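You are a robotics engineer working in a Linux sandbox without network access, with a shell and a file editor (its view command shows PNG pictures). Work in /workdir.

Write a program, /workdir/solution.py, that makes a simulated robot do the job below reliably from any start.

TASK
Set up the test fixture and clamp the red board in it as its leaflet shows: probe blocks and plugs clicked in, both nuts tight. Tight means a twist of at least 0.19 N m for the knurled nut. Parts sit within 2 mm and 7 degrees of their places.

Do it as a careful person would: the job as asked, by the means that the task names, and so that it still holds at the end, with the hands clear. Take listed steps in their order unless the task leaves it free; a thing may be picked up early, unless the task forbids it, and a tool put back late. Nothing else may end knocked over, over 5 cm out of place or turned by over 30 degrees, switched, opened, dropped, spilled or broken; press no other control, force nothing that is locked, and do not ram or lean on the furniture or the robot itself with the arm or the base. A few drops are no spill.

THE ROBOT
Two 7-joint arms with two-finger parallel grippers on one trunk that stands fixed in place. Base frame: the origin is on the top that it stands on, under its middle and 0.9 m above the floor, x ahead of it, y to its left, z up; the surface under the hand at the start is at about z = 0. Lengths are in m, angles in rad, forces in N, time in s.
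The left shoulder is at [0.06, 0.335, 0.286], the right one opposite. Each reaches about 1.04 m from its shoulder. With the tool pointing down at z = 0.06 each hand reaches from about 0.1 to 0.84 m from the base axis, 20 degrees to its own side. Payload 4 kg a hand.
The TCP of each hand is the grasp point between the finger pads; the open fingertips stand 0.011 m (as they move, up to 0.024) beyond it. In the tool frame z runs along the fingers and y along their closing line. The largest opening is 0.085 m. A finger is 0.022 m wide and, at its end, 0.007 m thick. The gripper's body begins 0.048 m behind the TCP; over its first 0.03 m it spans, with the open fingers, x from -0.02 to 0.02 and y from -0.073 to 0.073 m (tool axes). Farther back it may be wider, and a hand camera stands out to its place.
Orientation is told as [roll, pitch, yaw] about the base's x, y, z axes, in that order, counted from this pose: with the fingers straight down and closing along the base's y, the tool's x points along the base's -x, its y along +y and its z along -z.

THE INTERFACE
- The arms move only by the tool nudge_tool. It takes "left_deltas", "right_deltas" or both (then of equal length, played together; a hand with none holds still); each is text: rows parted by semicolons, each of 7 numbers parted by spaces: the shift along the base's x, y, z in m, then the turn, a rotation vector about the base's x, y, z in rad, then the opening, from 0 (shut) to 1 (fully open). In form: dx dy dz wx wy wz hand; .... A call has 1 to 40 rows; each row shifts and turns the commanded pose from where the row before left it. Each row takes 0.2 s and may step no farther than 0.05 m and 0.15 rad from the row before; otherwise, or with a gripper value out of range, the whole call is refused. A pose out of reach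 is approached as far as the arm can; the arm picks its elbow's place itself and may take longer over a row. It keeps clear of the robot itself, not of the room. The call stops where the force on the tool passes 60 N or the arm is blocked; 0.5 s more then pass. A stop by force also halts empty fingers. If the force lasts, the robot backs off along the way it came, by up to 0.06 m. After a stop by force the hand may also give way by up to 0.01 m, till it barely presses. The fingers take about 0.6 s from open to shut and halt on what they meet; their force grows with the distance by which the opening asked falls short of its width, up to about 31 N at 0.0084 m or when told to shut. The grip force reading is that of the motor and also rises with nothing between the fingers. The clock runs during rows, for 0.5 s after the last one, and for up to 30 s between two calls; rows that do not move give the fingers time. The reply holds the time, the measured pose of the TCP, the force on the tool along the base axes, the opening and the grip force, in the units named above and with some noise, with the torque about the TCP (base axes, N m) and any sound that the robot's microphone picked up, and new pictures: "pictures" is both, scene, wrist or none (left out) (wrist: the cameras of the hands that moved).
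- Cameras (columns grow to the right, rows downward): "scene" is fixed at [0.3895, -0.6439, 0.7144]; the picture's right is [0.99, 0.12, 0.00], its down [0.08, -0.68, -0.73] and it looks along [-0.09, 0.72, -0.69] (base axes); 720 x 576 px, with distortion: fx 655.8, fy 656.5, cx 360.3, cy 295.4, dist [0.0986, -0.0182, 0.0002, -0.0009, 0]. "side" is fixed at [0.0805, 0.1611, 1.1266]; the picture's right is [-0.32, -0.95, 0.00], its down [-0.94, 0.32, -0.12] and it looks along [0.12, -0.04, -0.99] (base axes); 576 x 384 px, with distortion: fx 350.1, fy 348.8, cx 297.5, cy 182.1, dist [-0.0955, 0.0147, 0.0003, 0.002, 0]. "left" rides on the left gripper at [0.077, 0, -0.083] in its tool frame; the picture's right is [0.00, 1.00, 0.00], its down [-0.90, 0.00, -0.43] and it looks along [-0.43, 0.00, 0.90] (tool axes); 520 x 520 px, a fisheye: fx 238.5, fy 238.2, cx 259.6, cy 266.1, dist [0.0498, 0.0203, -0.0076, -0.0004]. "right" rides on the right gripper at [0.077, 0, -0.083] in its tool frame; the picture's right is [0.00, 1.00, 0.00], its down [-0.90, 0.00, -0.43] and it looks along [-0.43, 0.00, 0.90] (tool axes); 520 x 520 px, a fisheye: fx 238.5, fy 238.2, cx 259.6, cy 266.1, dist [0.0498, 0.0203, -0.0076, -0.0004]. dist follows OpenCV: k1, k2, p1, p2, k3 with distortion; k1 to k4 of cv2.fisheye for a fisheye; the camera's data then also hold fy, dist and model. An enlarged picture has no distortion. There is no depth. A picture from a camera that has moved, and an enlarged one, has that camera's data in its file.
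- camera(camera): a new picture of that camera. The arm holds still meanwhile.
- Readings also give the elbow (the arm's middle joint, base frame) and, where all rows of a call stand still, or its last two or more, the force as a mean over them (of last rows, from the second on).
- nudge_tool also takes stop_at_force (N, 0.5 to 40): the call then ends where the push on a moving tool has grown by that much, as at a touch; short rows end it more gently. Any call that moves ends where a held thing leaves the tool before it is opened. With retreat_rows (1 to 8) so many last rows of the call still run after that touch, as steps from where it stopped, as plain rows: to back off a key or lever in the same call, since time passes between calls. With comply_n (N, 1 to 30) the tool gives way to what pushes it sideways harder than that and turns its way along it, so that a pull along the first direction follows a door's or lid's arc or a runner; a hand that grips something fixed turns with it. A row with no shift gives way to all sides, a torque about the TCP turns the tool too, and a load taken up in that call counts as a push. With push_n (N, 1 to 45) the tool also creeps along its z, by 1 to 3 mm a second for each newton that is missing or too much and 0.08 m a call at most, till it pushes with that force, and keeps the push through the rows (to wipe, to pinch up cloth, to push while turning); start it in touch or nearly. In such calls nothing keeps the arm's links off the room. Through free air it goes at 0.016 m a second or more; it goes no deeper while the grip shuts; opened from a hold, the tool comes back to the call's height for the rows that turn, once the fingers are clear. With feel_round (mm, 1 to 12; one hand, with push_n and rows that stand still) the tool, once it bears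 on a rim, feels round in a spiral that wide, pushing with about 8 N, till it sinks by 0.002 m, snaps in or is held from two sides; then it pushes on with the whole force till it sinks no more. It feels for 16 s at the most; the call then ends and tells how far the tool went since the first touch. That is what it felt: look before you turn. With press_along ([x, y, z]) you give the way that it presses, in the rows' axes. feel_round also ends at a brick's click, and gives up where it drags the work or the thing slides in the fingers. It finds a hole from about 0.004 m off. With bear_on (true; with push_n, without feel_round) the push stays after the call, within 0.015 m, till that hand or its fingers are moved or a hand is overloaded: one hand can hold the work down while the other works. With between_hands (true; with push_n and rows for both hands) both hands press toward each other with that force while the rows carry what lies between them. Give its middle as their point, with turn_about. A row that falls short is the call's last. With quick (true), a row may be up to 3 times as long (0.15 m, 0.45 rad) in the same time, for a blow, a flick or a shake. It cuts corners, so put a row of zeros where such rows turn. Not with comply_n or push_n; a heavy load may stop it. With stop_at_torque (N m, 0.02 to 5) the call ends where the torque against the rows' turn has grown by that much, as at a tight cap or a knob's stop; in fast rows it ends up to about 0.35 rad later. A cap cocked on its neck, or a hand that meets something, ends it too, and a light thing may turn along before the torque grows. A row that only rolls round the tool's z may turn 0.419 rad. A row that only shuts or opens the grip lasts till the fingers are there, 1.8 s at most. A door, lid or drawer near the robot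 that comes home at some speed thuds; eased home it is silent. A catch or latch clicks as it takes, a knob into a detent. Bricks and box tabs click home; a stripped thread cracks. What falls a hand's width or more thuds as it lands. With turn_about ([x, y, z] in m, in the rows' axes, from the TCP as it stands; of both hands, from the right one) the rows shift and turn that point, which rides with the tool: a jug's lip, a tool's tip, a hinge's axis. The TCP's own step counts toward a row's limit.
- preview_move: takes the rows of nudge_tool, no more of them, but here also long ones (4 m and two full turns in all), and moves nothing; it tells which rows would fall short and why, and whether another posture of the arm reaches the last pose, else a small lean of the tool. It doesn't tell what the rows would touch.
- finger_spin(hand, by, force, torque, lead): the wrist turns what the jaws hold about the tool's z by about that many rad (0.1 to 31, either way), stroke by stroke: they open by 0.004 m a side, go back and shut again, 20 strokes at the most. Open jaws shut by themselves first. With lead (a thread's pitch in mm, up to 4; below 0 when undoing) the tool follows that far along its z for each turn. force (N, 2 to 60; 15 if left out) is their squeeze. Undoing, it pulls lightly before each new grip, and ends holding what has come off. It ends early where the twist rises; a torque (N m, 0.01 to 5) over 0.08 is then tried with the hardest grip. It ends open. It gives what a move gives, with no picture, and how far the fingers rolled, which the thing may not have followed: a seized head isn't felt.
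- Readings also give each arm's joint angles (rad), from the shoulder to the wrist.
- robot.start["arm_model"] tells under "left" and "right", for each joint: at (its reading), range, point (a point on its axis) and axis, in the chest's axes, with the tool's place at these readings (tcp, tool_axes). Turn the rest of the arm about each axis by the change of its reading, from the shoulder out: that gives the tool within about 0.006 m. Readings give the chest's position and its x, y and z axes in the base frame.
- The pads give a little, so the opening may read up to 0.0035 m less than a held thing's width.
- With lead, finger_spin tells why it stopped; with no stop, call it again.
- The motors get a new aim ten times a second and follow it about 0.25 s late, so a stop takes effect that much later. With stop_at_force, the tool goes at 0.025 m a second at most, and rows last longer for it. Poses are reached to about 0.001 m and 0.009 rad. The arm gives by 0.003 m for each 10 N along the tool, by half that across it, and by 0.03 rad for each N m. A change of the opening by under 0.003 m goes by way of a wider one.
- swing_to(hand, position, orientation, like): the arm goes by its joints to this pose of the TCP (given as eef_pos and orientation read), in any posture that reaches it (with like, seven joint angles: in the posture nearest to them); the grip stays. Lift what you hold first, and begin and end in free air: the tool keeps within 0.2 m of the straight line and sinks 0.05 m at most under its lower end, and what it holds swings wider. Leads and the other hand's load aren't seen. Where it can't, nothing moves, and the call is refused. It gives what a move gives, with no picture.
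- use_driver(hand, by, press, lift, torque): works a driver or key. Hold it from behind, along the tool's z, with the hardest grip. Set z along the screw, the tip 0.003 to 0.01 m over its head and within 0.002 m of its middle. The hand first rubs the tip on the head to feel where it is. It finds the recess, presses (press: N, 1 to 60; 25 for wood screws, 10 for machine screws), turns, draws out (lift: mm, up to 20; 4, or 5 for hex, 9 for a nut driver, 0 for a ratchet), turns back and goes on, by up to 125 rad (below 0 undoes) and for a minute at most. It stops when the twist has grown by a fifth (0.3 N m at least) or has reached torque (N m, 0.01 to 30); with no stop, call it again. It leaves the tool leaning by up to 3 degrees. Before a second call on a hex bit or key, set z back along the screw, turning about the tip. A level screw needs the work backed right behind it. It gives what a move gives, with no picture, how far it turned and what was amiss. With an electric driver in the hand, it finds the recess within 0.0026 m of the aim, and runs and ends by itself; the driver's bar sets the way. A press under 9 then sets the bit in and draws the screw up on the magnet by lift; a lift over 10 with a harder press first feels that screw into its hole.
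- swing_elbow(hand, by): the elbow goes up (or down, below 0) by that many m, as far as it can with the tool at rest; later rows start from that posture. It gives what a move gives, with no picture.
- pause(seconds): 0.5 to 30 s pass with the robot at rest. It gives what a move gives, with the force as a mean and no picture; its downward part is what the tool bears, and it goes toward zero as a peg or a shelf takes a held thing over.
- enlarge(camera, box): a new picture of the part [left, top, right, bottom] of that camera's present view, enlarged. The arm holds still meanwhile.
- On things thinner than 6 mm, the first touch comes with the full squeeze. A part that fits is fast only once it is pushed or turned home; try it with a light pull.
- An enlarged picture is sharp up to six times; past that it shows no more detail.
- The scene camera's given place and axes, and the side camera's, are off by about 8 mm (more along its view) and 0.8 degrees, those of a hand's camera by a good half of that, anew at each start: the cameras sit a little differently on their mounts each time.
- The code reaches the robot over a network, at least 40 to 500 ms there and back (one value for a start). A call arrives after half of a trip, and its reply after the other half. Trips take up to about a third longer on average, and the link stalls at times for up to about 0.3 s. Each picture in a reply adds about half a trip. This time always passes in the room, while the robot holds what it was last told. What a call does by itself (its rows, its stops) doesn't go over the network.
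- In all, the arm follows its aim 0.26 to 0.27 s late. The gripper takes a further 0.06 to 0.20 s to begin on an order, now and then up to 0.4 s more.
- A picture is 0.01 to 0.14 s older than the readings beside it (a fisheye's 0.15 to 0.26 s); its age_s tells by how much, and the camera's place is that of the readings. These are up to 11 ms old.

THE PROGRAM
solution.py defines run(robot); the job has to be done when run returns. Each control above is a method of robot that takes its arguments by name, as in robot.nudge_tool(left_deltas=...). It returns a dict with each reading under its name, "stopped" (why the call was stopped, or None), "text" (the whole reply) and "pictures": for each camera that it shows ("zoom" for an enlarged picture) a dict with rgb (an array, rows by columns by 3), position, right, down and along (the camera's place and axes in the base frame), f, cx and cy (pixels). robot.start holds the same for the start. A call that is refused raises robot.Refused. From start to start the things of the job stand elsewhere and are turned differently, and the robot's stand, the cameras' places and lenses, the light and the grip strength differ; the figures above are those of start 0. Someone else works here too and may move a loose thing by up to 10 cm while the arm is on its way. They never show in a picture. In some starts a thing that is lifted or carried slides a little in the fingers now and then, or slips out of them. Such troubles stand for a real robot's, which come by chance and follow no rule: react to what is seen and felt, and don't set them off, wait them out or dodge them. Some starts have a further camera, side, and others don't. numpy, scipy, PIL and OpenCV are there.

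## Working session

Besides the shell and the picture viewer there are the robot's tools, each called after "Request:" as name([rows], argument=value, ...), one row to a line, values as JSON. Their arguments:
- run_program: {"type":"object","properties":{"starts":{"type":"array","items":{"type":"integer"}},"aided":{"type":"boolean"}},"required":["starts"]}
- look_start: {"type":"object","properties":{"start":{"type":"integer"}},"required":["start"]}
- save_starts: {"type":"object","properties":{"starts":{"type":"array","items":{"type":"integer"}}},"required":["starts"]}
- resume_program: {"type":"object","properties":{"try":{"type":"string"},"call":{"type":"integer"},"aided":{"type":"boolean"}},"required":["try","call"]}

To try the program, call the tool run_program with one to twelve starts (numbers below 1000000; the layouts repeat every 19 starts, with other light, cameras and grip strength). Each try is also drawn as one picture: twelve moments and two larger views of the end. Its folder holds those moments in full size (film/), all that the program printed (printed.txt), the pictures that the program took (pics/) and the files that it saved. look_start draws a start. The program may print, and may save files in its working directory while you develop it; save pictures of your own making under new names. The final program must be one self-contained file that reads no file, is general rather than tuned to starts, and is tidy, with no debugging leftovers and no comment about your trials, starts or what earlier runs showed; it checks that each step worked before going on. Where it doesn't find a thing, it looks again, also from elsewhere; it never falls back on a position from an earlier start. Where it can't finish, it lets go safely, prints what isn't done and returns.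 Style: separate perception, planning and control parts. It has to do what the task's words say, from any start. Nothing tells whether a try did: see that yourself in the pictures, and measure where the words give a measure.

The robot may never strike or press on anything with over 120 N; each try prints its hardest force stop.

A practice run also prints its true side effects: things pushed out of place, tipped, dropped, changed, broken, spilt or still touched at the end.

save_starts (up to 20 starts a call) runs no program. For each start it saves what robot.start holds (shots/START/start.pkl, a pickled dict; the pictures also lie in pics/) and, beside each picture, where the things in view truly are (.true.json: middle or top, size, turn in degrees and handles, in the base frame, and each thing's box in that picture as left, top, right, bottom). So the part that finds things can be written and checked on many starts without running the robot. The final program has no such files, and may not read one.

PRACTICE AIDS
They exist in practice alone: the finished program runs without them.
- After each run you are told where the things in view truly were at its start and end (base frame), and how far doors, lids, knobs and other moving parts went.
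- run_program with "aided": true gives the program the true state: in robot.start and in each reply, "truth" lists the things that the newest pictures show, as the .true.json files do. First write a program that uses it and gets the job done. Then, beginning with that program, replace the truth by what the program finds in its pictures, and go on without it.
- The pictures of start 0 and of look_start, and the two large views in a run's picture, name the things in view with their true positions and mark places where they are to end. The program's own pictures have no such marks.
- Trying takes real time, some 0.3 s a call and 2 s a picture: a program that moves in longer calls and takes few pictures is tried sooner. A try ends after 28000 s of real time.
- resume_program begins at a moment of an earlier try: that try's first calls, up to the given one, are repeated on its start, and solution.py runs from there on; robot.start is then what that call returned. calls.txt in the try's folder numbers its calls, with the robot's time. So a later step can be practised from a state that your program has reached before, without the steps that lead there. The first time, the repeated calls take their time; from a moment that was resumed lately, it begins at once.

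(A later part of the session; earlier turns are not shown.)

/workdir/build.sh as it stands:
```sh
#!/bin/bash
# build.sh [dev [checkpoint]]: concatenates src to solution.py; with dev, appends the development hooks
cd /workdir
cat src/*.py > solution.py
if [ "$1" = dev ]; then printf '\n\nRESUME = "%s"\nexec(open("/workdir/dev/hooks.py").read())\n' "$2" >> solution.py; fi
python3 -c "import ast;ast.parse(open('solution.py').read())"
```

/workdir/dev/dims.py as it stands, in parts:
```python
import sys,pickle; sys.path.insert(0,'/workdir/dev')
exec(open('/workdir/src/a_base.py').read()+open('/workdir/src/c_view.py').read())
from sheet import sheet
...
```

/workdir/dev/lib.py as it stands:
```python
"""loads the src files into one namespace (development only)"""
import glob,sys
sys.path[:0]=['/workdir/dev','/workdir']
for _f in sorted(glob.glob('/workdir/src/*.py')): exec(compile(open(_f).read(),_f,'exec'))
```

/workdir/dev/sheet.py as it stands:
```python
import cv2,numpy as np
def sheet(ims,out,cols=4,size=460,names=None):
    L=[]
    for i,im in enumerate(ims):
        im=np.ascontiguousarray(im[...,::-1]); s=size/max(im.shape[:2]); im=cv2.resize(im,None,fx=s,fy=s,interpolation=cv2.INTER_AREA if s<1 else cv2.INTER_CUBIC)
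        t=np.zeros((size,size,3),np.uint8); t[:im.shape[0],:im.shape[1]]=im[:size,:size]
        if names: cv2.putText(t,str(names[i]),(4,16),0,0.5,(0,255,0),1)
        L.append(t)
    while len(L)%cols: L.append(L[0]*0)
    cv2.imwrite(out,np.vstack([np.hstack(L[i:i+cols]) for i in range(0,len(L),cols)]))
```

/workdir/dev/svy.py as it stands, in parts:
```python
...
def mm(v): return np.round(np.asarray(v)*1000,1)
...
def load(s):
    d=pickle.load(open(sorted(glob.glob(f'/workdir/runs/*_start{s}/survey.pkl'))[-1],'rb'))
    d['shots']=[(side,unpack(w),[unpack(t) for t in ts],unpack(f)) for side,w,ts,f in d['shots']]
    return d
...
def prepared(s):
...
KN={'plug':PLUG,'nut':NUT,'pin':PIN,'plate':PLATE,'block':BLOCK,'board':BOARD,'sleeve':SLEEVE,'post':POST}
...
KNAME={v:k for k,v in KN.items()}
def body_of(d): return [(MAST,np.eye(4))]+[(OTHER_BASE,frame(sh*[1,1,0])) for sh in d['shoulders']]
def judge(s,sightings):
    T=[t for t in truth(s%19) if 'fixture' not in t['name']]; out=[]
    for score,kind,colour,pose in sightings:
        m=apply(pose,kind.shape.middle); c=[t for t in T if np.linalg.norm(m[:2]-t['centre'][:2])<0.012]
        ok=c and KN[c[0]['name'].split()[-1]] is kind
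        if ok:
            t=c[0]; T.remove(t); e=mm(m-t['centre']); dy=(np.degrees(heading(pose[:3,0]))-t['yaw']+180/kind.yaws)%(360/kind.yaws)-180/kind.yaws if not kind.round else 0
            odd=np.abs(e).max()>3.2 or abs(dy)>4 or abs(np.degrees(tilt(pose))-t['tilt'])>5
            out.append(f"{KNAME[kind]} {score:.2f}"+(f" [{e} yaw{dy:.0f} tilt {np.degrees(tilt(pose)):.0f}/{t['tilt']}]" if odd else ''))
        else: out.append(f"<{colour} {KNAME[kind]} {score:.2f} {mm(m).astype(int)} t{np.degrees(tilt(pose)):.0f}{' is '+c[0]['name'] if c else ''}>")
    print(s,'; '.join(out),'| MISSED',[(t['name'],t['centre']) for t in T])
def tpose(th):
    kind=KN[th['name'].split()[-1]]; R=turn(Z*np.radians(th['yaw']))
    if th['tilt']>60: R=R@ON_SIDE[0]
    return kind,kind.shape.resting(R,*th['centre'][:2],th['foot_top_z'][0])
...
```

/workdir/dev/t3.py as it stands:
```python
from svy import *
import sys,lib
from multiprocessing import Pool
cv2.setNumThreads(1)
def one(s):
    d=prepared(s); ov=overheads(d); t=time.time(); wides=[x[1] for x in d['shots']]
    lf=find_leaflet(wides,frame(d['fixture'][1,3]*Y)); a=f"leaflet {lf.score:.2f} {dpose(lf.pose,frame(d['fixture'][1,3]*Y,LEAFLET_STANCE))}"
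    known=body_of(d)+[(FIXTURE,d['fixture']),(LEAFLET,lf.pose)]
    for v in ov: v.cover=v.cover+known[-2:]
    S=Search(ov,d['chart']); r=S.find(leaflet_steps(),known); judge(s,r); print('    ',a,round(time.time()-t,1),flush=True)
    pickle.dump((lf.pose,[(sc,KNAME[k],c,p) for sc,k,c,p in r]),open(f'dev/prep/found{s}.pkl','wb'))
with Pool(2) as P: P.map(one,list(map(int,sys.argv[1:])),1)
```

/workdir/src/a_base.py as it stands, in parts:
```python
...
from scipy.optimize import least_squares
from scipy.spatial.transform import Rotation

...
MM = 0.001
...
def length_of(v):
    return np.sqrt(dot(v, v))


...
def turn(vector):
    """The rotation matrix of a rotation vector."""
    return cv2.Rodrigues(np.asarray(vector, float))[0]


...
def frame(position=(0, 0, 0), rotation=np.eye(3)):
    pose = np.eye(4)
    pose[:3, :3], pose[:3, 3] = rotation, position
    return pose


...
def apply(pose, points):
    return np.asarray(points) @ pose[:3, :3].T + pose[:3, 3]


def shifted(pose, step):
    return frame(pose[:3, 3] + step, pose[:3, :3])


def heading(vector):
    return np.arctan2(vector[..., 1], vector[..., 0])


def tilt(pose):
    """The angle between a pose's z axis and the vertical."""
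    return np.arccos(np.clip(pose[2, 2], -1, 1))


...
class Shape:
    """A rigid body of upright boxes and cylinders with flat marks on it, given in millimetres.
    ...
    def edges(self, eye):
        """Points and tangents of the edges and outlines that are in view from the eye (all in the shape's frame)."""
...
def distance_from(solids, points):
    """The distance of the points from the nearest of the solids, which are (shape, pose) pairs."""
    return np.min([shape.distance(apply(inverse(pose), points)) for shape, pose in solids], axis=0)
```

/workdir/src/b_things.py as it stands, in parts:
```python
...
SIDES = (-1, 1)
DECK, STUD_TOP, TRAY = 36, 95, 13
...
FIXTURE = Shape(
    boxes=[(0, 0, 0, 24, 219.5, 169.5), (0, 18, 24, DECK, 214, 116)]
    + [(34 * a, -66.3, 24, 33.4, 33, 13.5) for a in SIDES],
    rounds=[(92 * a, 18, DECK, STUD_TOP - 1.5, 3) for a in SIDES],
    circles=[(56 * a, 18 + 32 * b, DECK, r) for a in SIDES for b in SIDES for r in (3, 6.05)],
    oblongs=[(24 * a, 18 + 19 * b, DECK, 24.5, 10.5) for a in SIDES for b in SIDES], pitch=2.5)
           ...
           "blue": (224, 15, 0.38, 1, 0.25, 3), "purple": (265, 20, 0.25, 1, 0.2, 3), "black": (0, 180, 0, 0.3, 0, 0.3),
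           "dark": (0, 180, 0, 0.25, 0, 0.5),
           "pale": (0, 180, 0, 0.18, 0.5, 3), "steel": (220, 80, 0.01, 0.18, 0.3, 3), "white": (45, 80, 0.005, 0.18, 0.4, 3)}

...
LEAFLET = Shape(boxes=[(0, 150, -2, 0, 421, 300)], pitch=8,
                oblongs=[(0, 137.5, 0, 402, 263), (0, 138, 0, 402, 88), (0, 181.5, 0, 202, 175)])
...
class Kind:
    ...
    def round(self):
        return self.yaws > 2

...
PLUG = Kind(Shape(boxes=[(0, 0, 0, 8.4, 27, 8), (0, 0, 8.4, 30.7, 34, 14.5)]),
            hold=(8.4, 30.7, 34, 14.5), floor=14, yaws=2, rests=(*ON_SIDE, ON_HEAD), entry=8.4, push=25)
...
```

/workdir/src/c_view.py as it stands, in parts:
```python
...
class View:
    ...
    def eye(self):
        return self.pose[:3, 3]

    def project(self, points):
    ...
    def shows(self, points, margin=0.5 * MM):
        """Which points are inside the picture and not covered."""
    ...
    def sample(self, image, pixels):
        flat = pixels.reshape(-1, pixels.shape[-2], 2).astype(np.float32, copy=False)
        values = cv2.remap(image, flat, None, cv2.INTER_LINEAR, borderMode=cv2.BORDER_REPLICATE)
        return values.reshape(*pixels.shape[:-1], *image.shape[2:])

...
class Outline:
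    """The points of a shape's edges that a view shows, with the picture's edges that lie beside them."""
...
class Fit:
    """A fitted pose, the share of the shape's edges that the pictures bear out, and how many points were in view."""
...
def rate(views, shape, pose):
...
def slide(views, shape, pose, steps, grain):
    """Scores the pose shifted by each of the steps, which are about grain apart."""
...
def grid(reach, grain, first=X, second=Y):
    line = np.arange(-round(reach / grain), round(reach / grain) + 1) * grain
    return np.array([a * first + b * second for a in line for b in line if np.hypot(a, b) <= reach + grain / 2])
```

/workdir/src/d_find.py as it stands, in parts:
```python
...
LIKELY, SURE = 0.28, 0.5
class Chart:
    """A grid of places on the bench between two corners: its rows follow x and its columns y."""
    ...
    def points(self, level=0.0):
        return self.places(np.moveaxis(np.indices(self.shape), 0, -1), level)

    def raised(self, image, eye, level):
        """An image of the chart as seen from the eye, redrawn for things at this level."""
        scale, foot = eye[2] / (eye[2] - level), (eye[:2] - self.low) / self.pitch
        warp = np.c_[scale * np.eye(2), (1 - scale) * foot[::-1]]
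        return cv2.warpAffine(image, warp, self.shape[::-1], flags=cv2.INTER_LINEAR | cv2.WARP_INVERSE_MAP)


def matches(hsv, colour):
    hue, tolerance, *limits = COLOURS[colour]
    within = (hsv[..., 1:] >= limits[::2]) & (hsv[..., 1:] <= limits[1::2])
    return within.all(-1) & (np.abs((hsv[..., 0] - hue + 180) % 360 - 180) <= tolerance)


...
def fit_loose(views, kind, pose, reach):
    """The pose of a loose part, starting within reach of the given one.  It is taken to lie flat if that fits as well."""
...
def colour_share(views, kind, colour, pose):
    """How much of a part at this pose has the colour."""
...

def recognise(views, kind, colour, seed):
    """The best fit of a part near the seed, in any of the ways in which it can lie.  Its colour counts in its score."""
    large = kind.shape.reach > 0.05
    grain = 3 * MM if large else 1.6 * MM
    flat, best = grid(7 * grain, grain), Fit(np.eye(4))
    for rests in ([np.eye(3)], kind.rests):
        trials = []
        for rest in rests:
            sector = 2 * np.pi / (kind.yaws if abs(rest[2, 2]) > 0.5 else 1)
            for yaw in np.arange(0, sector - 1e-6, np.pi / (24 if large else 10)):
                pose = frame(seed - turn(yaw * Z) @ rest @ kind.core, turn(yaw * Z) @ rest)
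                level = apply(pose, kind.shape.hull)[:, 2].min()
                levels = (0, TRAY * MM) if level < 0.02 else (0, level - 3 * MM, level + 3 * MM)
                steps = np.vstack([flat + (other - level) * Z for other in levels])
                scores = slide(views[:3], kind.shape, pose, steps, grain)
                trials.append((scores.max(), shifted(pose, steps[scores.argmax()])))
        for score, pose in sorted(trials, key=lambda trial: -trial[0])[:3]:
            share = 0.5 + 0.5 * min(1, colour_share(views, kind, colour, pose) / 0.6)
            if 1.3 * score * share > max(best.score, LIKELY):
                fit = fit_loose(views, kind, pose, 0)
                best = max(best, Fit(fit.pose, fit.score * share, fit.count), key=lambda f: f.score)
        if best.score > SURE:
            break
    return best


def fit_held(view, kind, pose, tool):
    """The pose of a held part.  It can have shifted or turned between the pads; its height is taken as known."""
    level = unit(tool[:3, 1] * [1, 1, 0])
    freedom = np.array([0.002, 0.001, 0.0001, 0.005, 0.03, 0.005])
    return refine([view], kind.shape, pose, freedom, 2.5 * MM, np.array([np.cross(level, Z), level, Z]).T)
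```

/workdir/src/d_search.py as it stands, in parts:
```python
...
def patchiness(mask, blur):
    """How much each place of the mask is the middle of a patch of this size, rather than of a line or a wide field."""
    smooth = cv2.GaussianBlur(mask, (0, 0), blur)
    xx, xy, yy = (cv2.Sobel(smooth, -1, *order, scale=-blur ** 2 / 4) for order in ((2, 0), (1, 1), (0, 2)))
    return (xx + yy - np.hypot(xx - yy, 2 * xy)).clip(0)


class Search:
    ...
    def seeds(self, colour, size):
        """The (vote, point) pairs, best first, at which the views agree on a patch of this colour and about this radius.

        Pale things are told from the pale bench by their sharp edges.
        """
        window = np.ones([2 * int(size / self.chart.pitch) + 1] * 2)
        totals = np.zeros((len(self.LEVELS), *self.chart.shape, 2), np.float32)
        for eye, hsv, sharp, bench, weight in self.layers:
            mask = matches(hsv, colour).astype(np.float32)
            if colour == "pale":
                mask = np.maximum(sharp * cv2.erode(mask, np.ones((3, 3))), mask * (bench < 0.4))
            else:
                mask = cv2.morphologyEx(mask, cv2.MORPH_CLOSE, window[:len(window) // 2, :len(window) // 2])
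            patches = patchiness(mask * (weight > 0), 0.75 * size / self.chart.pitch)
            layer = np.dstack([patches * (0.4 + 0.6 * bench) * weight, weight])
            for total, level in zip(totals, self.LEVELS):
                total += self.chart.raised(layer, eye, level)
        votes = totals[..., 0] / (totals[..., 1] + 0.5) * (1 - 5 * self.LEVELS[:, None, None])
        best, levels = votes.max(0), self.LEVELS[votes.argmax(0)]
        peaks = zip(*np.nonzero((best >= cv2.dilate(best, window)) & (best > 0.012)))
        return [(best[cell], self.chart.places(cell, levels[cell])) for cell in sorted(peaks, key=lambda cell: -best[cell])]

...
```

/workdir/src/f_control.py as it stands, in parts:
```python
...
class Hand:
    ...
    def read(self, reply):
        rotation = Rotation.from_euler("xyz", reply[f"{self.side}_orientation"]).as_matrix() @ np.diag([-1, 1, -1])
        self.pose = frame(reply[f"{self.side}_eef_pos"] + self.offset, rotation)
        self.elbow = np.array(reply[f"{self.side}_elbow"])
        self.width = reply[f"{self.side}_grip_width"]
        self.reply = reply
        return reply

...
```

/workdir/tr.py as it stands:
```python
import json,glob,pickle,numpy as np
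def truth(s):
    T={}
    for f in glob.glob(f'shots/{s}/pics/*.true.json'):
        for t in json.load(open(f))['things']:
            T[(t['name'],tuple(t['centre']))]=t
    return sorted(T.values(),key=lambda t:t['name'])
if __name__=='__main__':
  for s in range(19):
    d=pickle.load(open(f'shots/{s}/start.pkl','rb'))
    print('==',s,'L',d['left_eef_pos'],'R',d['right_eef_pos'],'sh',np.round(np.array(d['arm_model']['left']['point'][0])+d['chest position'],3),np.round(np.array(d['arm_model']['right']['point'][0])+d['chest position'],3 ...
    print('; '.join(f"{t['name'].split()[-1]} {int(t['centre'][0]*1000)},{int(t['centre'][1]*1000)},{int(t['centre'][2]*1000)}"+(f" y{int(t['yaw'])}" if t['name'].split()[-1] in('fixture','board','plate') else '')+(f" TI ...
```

View /workdir/dev/a.png

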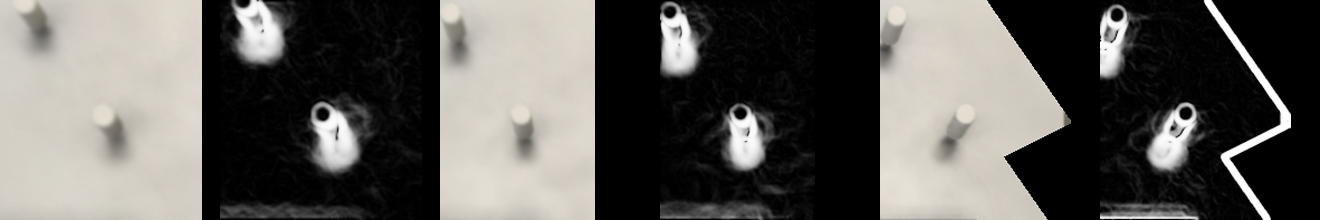

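```bash
cd /workdir && python3 - <<'E'
import re
p='src/d_find.py'; s=open(p).read()
a=s.index('def recognise('); b=s.index('def fit_held(')
s=s[:a]+'''def placings(views, kind, rotation, seed, grain, count):
    """The (score, pose) pairs, well apart, in which a part with this rotation matches the views best near the seed."""
    pose = frame(seed - rotation @ kind.core, rotation)
    level = apply(pose, kind.shape.hull)[:, 2].min()
    levels = (0, TRAY * MM) if level < 0.02 else (0, level - 3 * MM, level + 3 * MM)
    flat = grid(7 * grain, grain)
    steps = np.vstack([flat + (other - level) * Z for other in levels])
    scores = slide(views[:3], kind.shape, pose, steps, grain) * (1 - 0.1 * (length_of(steps[:, :2]) / (7 * grain)) ** 2)
    for _ in range(count):
        best = scores.argmax()
        yield scores[best], shifted(pose, steps[best])
        scores[length_of(steps[:, :2] - steps[best, :2]) < 3 * grain] = 0


def recognise(views, kind, colour, seed):
    """The best fit of a part near the seed, in any of the ways in which it can lie.  Its colour counts in its score."""
    large = kind.shape.reach > 0.05
    grain, best = 3 * MM if large else 1.6 * MM, Fit(np.eye(4))
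    for way in ("standing", "lying", "leaning"):
        if way == "leaning":
            rotations = [pose[:3, :3] @ turn(0.25 * side * axis) for side in SIDES for axis in (X, Y) if best.score > 0.2
                         for pose in (best.pose, best.pose @ frame(rotation=turn(np.pi * Z)))[:1 + (kind.yaws == 1)]]
        else:
            rotations = [turn(yaw * Z) @ rest for rest in (kind.rests if way == "lying" else [np.eye(3)])
                         for yaw in np.arange(0, 6.28 / (kind.yaws if abs(rest[2, 2]) > 0.5 else 1), np.pi / (24 if large else 10))]
        trials = [trial for rotation in rotations
                  for trial in placings(views, kind, rotation, seed, grain, 3 if len(rotations) < 3 else 1)]
        for score, pose in sorted(trials, key=lambda trial: -trial[0])[:3]:
            share = 0.5 + 0.5 * min(1, colour_share(views, kind, colour, pose) / 0.6)
            if 1.4 * score * share > max(best.score, LIKELY):
                fit = fit_loose(views, kind, pose, 0)
                best = max(best, Fit(fit.pose, fit.score * share, fit.count), key=lambda f: f.score)
        if best.score > (SURE if way == "standing" else (SURE + LIKELY) / 2):
            break
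    return best


'''+s[b:]
open(p,'w').write(s)
p='src/d_search.py'; s=open(p).read()
s=s.replace('''            patches = patchiness(mask * (weight > 0), 0.75 * size / self.chart.pitch)
            layer = np.dstack([patches * (0.4 + 0.6 * bench) * weight, weight])
''','''            patches = patchiness(mask * (weight > 0), 0.75 * size / self.chart.pitch)
            ground = cv2.blur(matches(hsv, "pane").astype(np.float32), (31, 31)) if colour == "dark" else bench
            layer = np.dstack([patches * (0.3 + 0.7 * ground) * weight, weight])
''').replace('''Pale things are told from the pale bench by their sharp edges.
''','''Pale things are told from the pale bench by their sharp edges, and the plate's dark handle by the pane round it.
''')
open(p,'w').write(s)
p='src/b_things.py'; s=open(p).read()
s=s.replace('''"dark": (0, 180, 0, 0.25, 0, 0.5),
''','''"dark": (0, 180, 0, 0.25, 0, 0.5), "pane": (205, 15, 0.04, 0.16, 0.7, 1.2),
''')
open(p,'w').write(s)
p='dev/svy.py'; s=open(p).read()
a=s.index('def judge'); b=s.index('def tpose')
s=s[:a]+'''def judge(s,sightings):
    T=[t for t in truth(s%19) if 'fixture' not in t['name']]; out=[]; low=(9,''); plug=False
    for score,kind,colour,pose in sightings:
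        m=apply(pose,kind.shape.middle); c=[t for t in T if np.linalg.norm(m[:2]-t['centre'][:2])<0.012]
        ok=c and KN[c[0]['name'].split()[-1]] is kind
        if ok:
            t=c[0]; T.remove(t); e=mm(m-t['centre']); dy=(np.degrees(heading(pose[:3,0]))-t['yaw']+180/kind.yaws)%(360/kind.yaws)-180/kind.yaws if not kind.round else 0
            odd=np.abs(e).max()>3.2 or abs(dy)>4 or abs(np.degrees(tilt(pose))-t['tilt'])>5; low=min(low,(round(float(score),2),KNAME[kind]))
            if odd: out.append(f"{KNAME[kind]} {score:.2f} [{e} yaw{dy:.0f} tilt {np.degrees(tilt(pose)):.0f}/{t['tilt']}]")
        elif kind is PLUG and colour=='white' and not plug: plug=True; out.append(f"wplug {score:.2f} {mm(m).astype(int)[:2]}")
        elif score>0.38 or c: out.append(f"<{KNAME[kind]} {score:.2f} {mm(m).astype(int)} t{np.degrees(tilt(pose)):.0f}{' is '+c[0]['name'] if c else ''}>")
    return f"{s} low {low} "+'; '.join(out)+(f" | MISSED {[(t['name'],t['centre']) for t in T]}" if T else '')
'''+s[b:]
open(p,'w').write(s)
p='dev/t3.py'; s=open(p).read()
s=s.replace("judge(s,r); print('    ',a,round(time.time()-t,1),flush=True)","print(judge(s,r),round(time.time()-t),flush=True)")
open(p,'w').write(s)
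E
OMP_NUM_THREADS=1 python3 dev/t3.py $(seq 0 18)
```

```text
1 low (0.4, 'post') wplug 0.63 [109  -4]; <post 0.47 [ 220 -248   39] t7> 41
0 low (0.4, 'post') <sleeve 0.42 [273 322   8] t90>; wplug 0.39 [ 171 -141]; <pin 0.38 [ 334 -333   16] t86> 45
2 low (0.44, 'plate') <sleeve 0.45 [275 321  16] t83>; wplug 0.44 [ 172 -192]; <sleeve 0.43 [274 417  15] t78>; <plug 0.39 [634 358  20] t164> 39
3 low (0.52, 'pin') wplug 0.49 [159 -30]; <plug 0.41 [593 477   7] t90>; <plug 0.38 [534  88  10] t12>; <sleeve 0.38 [270 423   8] t90> 36
5 low (0.43, 'post') wplug 0.49 [124 253]; <sleeve 0.43 [419 496  14] t95>; <sleeve 0.43 [271 421  11] t96>; <sleeve 0.42 [ 245 -106   14] t104>; <sleeve 0.39 [272 507  11] t107> 48
4 low (0.4, 'post') wplug 0.48 [ 327 -273]; <block 0.39 [185 -64   3] t10> 58
7 low (0.52, 'plate') wplug 0.49 [191 -32] 32
6 low (0.44, 'pin') <pin 0.45 [ 335 -334   32] t87>; <sleeve 0.43 [257 353   9] t103>; wplug 0.43 [ 208 -270] 45
8 low (0.52, 'plate') wplug 0.50 [214  27]; <sleeve 0.38 [271 419  10] t99> 30
9 low (0.41, 'post') <post 0.55 [545 393   1] t91>; wplug 0.47 [ 287 -328]; <sleeve 0.45 [272 322   8] t90>; <post 0.39 [ 288 -323   33] t90>; <sleeve 0.38 [276 428  20] t99> 53
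10 low (0.5, 'post') wplug 0.57 [234 311]; <sleeve 0.42 [173 707  14] t96>; <sleeve 0.39 [173 600  14] t102> 23
11 low (0.51, 'plate') wplug 0.53 [172 -59] 25
12 low (0.46, 'pin') post 0.49 [[-2.   1.5  0.5] yaw0 tilt 12/0]; wplug 0.47 [ 328 -191] 44
13 low (0.44, 'post') wplug 0.54 [171 -90]; <sleeve 0.42 [364 424  11] t106> 34
14 low (0.41, 'post') wplug 0.56 [221 -73] 41
15 low (0.5, 'post') wplug 0.55 [186 -76]; <sleeve 0.42 [281 304  16] t118> 31
16 low (0.46, 'plate') wplug 0.53 [159 226] 20
17 low (0.49, 'post') wplug 0.55 [157 100]; <sleeve 0.40 [413 497  13] t99> 30
18 low (0.45, 'plate') wplug 0.49 [ 77 101] 20
```

```bash
cd /workdir && cat > dev/t4.py <<'E'
from svy import *
from sheet import sheet
ims=[];names=[]
for s in (1,4,9,15,18,10):
    d=prepared(s); ch=Chart(d['area'][0]-[.05,.15,0],d['area'][1]+[.1,.15,0],2*MM); P=ch.points(); acc=np.zeros((*ch.shape,3)); W=np.zeros(ch.shape)
    for x in d['shots']:
        v=x[1]; w=v.shows(P)/np.linalg.norm(P-v.eye,axis=-1)**12; acc+=v.sample(v.rgb,v.project(P))/v.white*w[...,None]; W+=w
    ims.append(np.clip(acc/(W[...,None]+1e-9)*200,0,255).astype(np.uint8)[::-1,::-1]); names.append(s)
ims=[np.ascontiguousarray(i[...,::-1]) for i in ims]
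cv2.imwrite('dev/a.png',cv2.resize(np.vstack([np.hstack(ims[:3]),np.hstack(ims[3:])]),None,fx=.85,fy=.85,interpolation=cv2.INTER_AREA))
E
OMP_NUM_THREADS=1 python3 dev/t4.py
```

```text
Traceback (most recent call last):
  File "/workdir/dev/t4.py", line 10, in <module>
    cv2.imwrite('dev/a.png',cv2.resize(np.vstack([np.hstack(ims[:3]),np.hstack(ims[3:])]),None,fx=.85,fy=.85,interpolation=cv2.INTER_AREA))
                                       ~~~~~~~~~^^^^^^^^^^^^^^^^^^^^^^^^^^^^^^^^^^^^^^^^^
ValueError: all the input array dimensions except for the concatenation axis must match exactly, but along dimension 1, the array at index 0 has size 1892 and the array at index 1 has size 1890
```

View /workdir/dev/a.png

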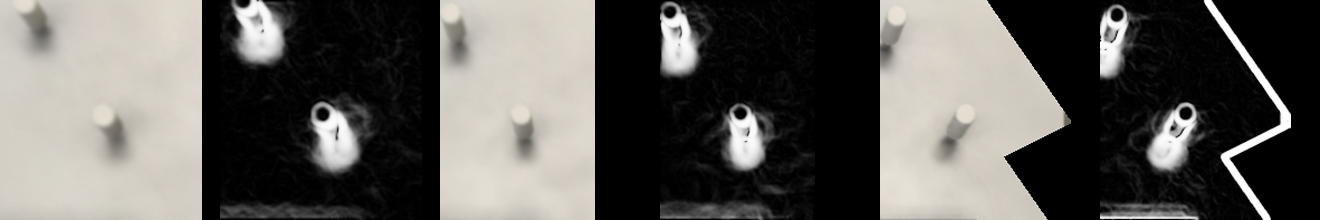

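```bash
cd /workdir && sed -i 's/np.ascontiguousarray(i\[...,::-1\])/np.ascontiguousarray(i[:440,:630,::-1])/' dev/t4.py && OMP_NUM_THREADS=1 python3 dev/t4.py
```

```text
(no output)
```

View /workdir/dev/a.png

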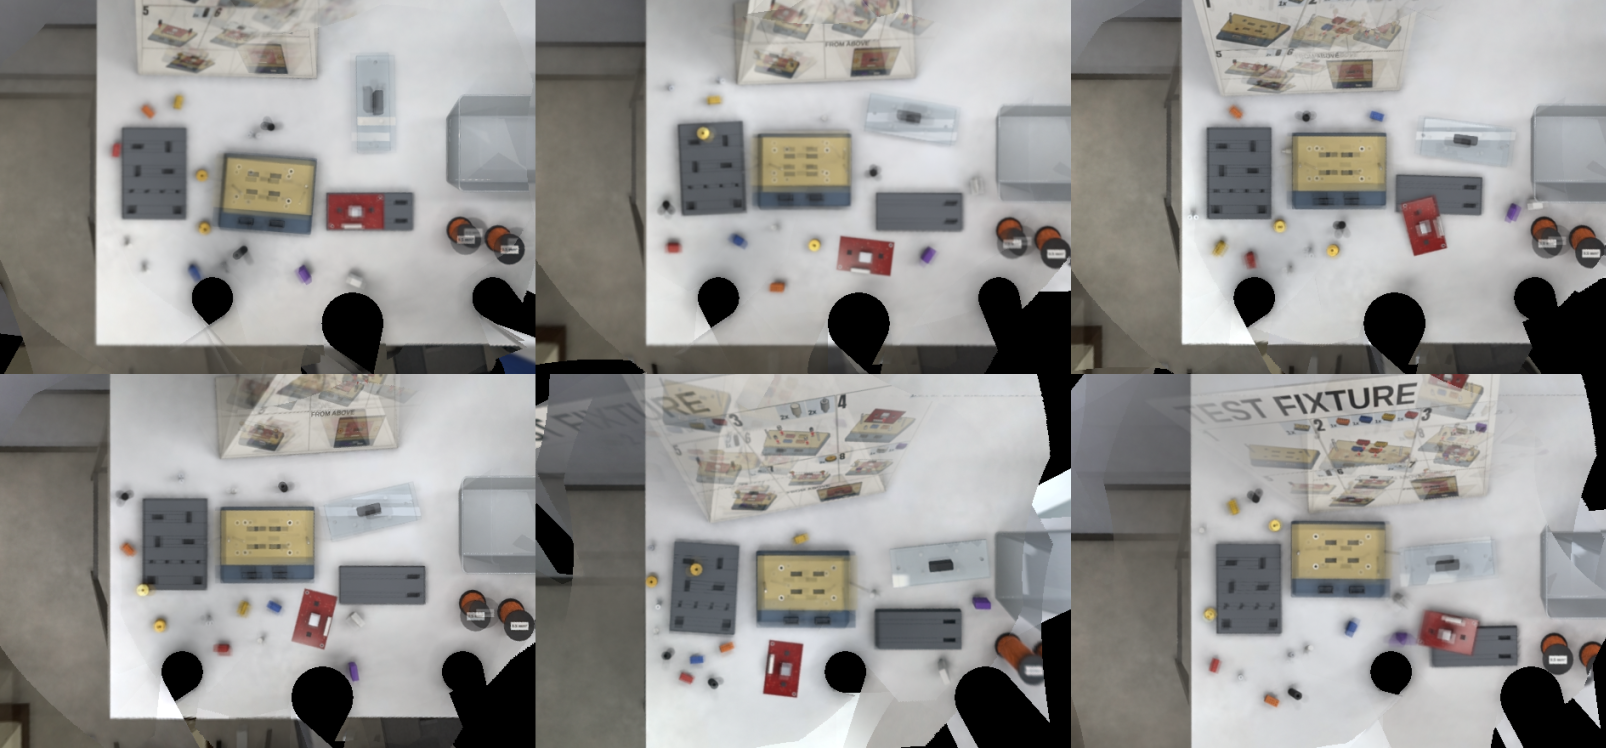

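```bash
cd /workdir && cat >> src/d_search.py <<'E'


def edge_points(views, area):
    """Points on the edges of what stands in an area of the bench: those that two or more wide views agree on."""
    chart = Chart(area[0] - 0.15, area[1] + 0.15, 2.5 * MM)
    levels, places = np.arange(0, 0.2, 4 * MM), chart.points()
    layers = []
    for view in views:
        grey = np.log(view.sample(view.rgb, view.project(places)).mean(2, dtype=np.float32) + 25)
        shown = cv2.erode((view.shows(places, 5 * MM) & (length_of(places - view.eye) < 0.75)).astype(np.float32), np.ones((5, 5)))
        layers.append(np.dstack([(cv2.GaussianBlur(grey, (0, 0), 0.7) - cv2.GaussianBlur(grey, (0, 0), 2)) * shown, shown]))
    points, owners = [np.zeros((0, 3))], [np.zeros(0)]
    for view, layer in zip(views, layers):
        cells, power = np.nonzero(np.abs(layer[..., 0]) > 0.012), cv2.blur(layer[..., 0] ** 2, (5, 5))
        totals = np.zeros((len(levels), 2, len(cells[0])))
        for other, its in zip(views, layers):
            if other is not view and length_of(other.eye - view.eye) < 0.45:
                for total, level in zip(totals, levels):
                    detail, shown = cv2.split(chart.raised(its, other.eye, level, view.eye))
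                    alike = 2 * cv2.blur(detail * layer[..., 0], (5, 5))[cells] / (cv2.blur(detail ** 2, (5, 5)) + power)[cells]
                    total += alike.clip(0) * shown[cells], shown[cells]
        scores = totals[:, 0] / (totals[:, 1] + 0.6)
        best = scores.argmax(0)
        rival = np.where(np.abs(np.arange(len(levels))[:, None] - best) > 3, scores, 0).max(0)
        clear = (scores.max(0) > 0.5) & (scores.max(0) > rival + 0.08)
        points.append(view.eye + (places[cells][clear] - view.eye) * (1 - levels[best[clear], None] / view.eye[2]))
        owners.append(np.full(clear.sum(), len(owners)))
    points, owners = np.vstack(points), np.concatenate(owners)
    pairs = KDTree(points).query_pairs(4.5 * MM, output_type="ndarray")
    agreed = np.bincount(pairs[owners[pairs[:, 0]] != owners[pairs[:, 1]]].ravel(), minlength=len(points)) >= 3
    return points[agreed & (points[:, 2] > 0.01)]
E
python3 - <<'E'
p='/workdir/src/d_find.py'; s=open(p).read()
a=s.index('    def raised('); b=s.index('def matches(')
s=s[:a]+'''    def raised(self, image, eye, level, other_eye=None):
        """An image of the chart as seen from the eye, redrawn for things at this level: from above or from another eye."""
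        def spread(source):
            scale, foot = source[2] / (source[2] - level), (source[:2] - self.low) / self.pitch
            return np.vstack([np.c_[scale * np.eye(2), (1 - scale) * foot[::-1]], Z])

        warp = spread(eye) if other_eye is None else spread(eye) @ np.linalg.inv(spread(other_eye))
        return cv2.warpAffine(image, warp[:2], self.shape[::-1], flags=cv2.INTER_LINEAR | cv2.WARP_INVERSE_MAP)


'''+s[b:]
open(p,'w').write(s)
p='/workdir/src/a_base.py'; s=open(p).read()
s=s.replace("from scipy.spatial.transform","from scipy.spatial import KDTree\nfrom scipy.spatial.transform")
open(p,'w').write(s)
E
cat > dev/t5.py <<'E'
from svy import *
import sys
from multiprocessing import Pool
cv2.setNumThreads(1)
def one(s):
    d=prepared(s); lf,found=pickle.load(open(f'dev/prep/found{s}.pkl','rb')); W=[x[1] for x in d['shots']]
    for v in W: v.cover=v.cover+[(LEAFLET,lf),(FIXTURE,d['fixture'])]
    t=time.time(); P=edge_points(W,d['area']); t=time.time()-t; pickle.dump(P,open(f'dev/prep/pts{s}.pkl','wb'))
    things=[(KN[k].shape,p) for sc,k,c,p in found if sc>.38]
    ch=Chart(d['area'][0]-[.05,.15,0],d['area'][1]+[.1,.15,0],2*MM); Q=ch.points(); acc=np.zeros((*ch.shape,3)); Wt=np.zeros(ch.shape)
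    for v in W: w=v.shows(Q)/np.linalg.norm(Q-v.eye,axis=-1)**12; acc+=v.sample(v.rgb,v.project(Q))/v.white*w[...,None]; Wt+=w
    im=np.clip(acc.mean(2,keepdims=True)/(Wt[...,None]+1e-9)*90+100,0,255).astype(np.uint8).repeat(3,2)
    dist=distance_from(things,P); n=len(P); P=P[dist>0.006]
    for p in P[np.argsort(P[:,2])]:
        c=((p[:2]-ch.low)/ch.pitch).astype(int); col=(0,200,0) if p[2]<.021 else (0,220,255) if p[2]<.04 else (0,0,255) if p[2]<.08 else (255,0,255) if p[2]<.15 else (255,0,0)
        cv2.circle(im,(int(c[1]),int(c[0])),1,col,-1)
    im=np.ascontiguousarray(im[::-1,::-1][:440,:630]); cv2.putText(im,f"{s} {n} {len(P)} {t:.1f}s",(5,20),0,.6,(0,0,0),2); return im
with Pool(2) as P: ims=P.map(one,list(map(int,sys.argv[1:])),1)
cv2.imwrite('dev/a.png',cv2.resize(np.vstack([np.hstack(ims[i:i+3]) for i in range(0,len(ims),3)]),None,fx=.85,fy=.85,interpolation=cv2.INTER_AREA))
E
OMP_NUM_THREADS=1 python3 dev/t5.py 1 4 9 15 18 10
```

```text
(no output)
```

View /workdir/dev/a.png

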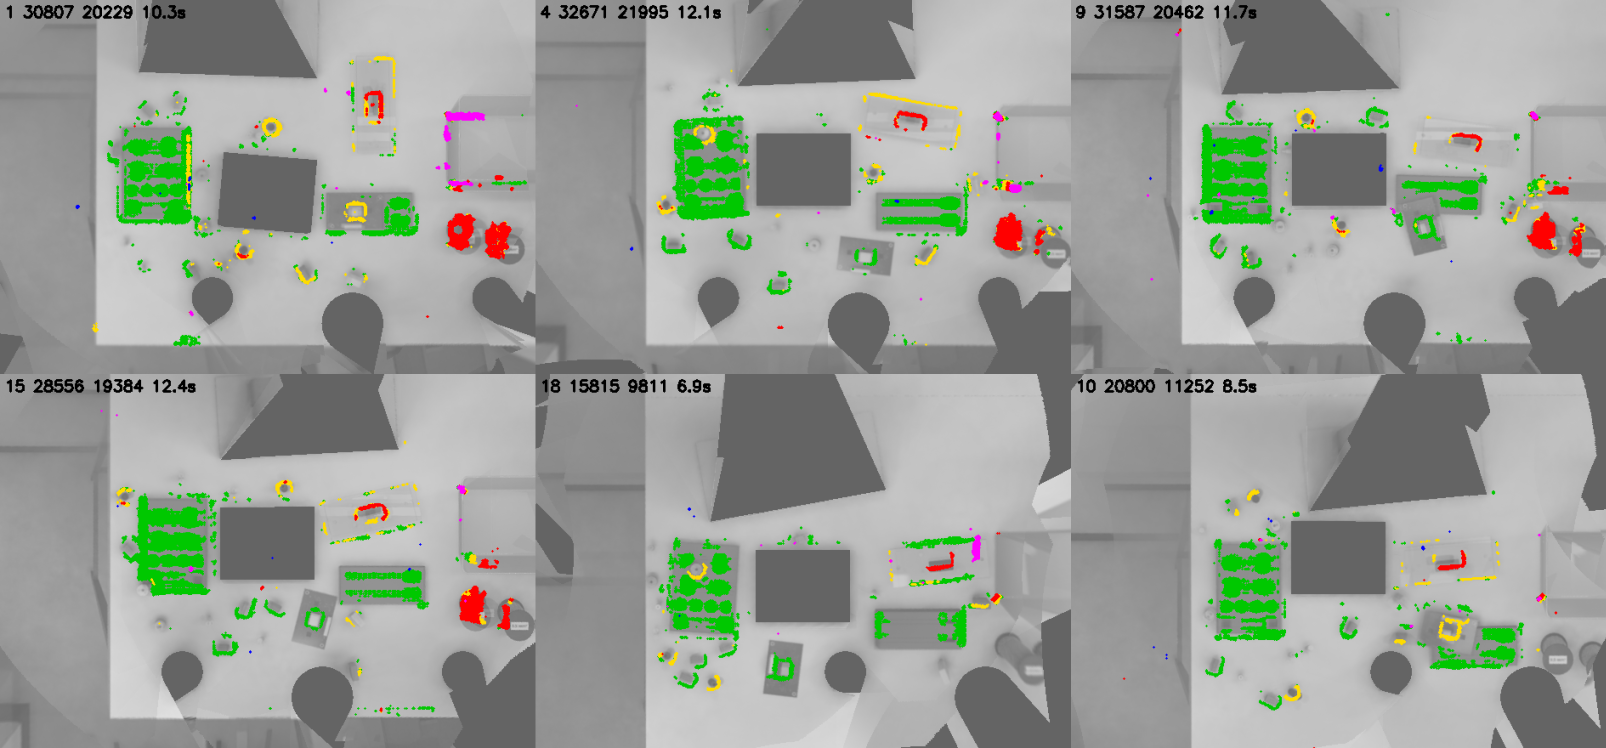

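```bash
cd /workdir && cat > dev/t4.py <<'E'
from svy import *
from sheet import sheet
ims=[];names=[]
for s in (1,9,18):
    d=prepared(s); c=np.array([0.36,d['fixture'][1,3]-0.55,0.05])
    W=sorted([x[1] for x in d['shots']],key=lambda v:np.linalg.norm(v.eye-c))
    for v in W[:3]: ims.append(v.rgb); names.append(f"{s} {mm(v.eye).astype(int)}")
sheet(ims[:8],'dev/a.png',cols=4,size=400,names=names)
E
OMP_NUM_THREADS=1 python3 dev/t4.py
```

```text
(no output)
```

View /workdir/dev/a.png

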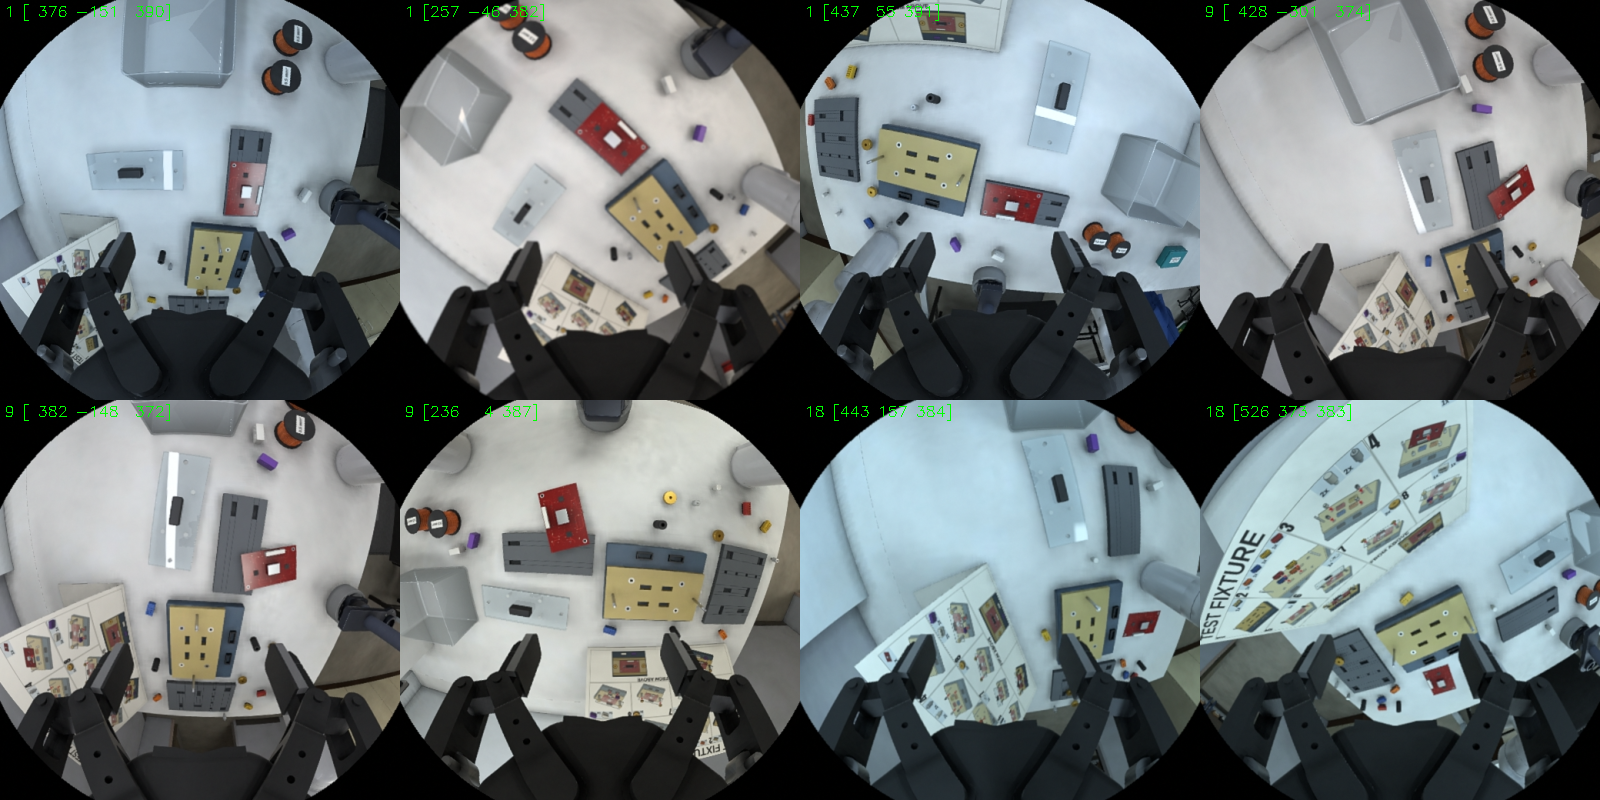

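```bash
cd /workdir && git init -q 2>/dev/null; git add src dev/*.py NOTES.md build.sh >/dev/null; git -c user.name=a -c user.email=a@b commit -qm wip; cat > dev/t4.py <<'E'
from svy import *
from sheet import sheet
from scipy.optimize import minimize
ims=[];names=[]
def score(W,shape,pose,g): return slide(W,shape,pose,np.zeros((1,3)),g)[0]
for s in (9,4):
    d=prepared(s); P=pickle.load(open(f'dev/prep/pts{s}.pkl','rb')); fy=d['fixture'][1,3]
    R=P[(P[:,1]<fy-.42)&(P[:,2]>.1)]; print('rim z',np.percentile(R[:,2],[10,50,90])*1000,mm(np.percentile(R[:,:2],[3,97],axis=0)).tolist())
    R=P[(P[:,1]<fy-.44)&(P[:,2]>.04)&(P[:,0]<.28)]; print('spool z',np.percentile(R[:,2],[10,50,90])*1000,mm(np.percentile(R[:,:2],[3,97],axis=0)).tolist())
    c=np.array([0.36,fy-0.55,0.05]); W=sorted([x[1] for x in d['shots']],key=lambda v:np.linalg.norm(v.eye-c))[:5]
    def binm(v): return Shape(panes=[(0,0,0,v[4],v[2],v[3])],pitch=8),frame([v[0]*MM,v[1]*MM,0],turn(Z*v[5]*.002))
    def spool(v): return Shape(rounds=[(0,0,0,3,v[2]),(0,0,3,v[3]-3,v[4]),(0,0,v[3]-3,v[3],v[2])],pitch=4),frame([v[0]*MM,v[1]*MM,0])
    for mk,v0,sg in((binm,[435,-445,200,220,130,0],[8,15,10,25,6,4]),(spool,[245,-365,33,62,26],[6,6,2,4,2])):
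        v=np.array(v0,float); rng=np.random.default_rng(0); best=0
        for it in range(900):
            g=.012 if it<300 else .003
            if it in(0,300): best=score(W,*mk(v),g)
            u=v+rng.normal(size=len(v))*sg*(rng.random(len(v))<.5)*(1 if it<300 else .4 if it<600 else .15); sc=score(W,*mk(u),g)
            if sc>best: best,v=sc,u
        print(s,v.round(1),round(best,2),round(rate(W,*mk(v)).score,2))
        for w in W[:2]:
            im=w.rgb.copy()
            for u in Outline(w,*mk(v)).pixels: cv2.circle(im,(int(u[0]*16),int(u[1]*16)),12,(0,255,0),-1,cv2.LINE_AA,4)
            cc=w.project(apply(mk(v)[1],mk(v)[0].middle)); h=130 if mk is binm else 50; ims.append(cv2.getRectSubPix(im,(2*h,2*h),tuple(map(float,cc))))
sheet(ims[:8],'dev/a.png',cols=4,size=330)
E
OMP_NUM_THREADS=1 python3 dev/t4.py
```

```text
rim z [100. 100. 104.] [[491.7, -328.7], [494.7, -321.9]]
spool z [44. 48. 48.] [[171.7, -433.0], [251.2, -323.9]]
9 [ 409.9 -435.6  156.   228.1  117.4    5.5] 0.75 0.56
9 [ 219.2 -351.6   30.7   47.7   30.4] 0.96 0.65
rim z [100. 108. 120.] [[332.1, -331.4], [492.8, -296.5]]
spool z [44. 48. 48.] [[178.5, -420.4], [247.1, -326.9]]
4 [ 409.4 -484.7  158.3  315.4  142.9    1.9] 0.64 0.44
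4 [ 219.5 -353.5   29.7   49.9   29.4] 0.95 0.6bash: git: command not found
bash: git: command not found
```

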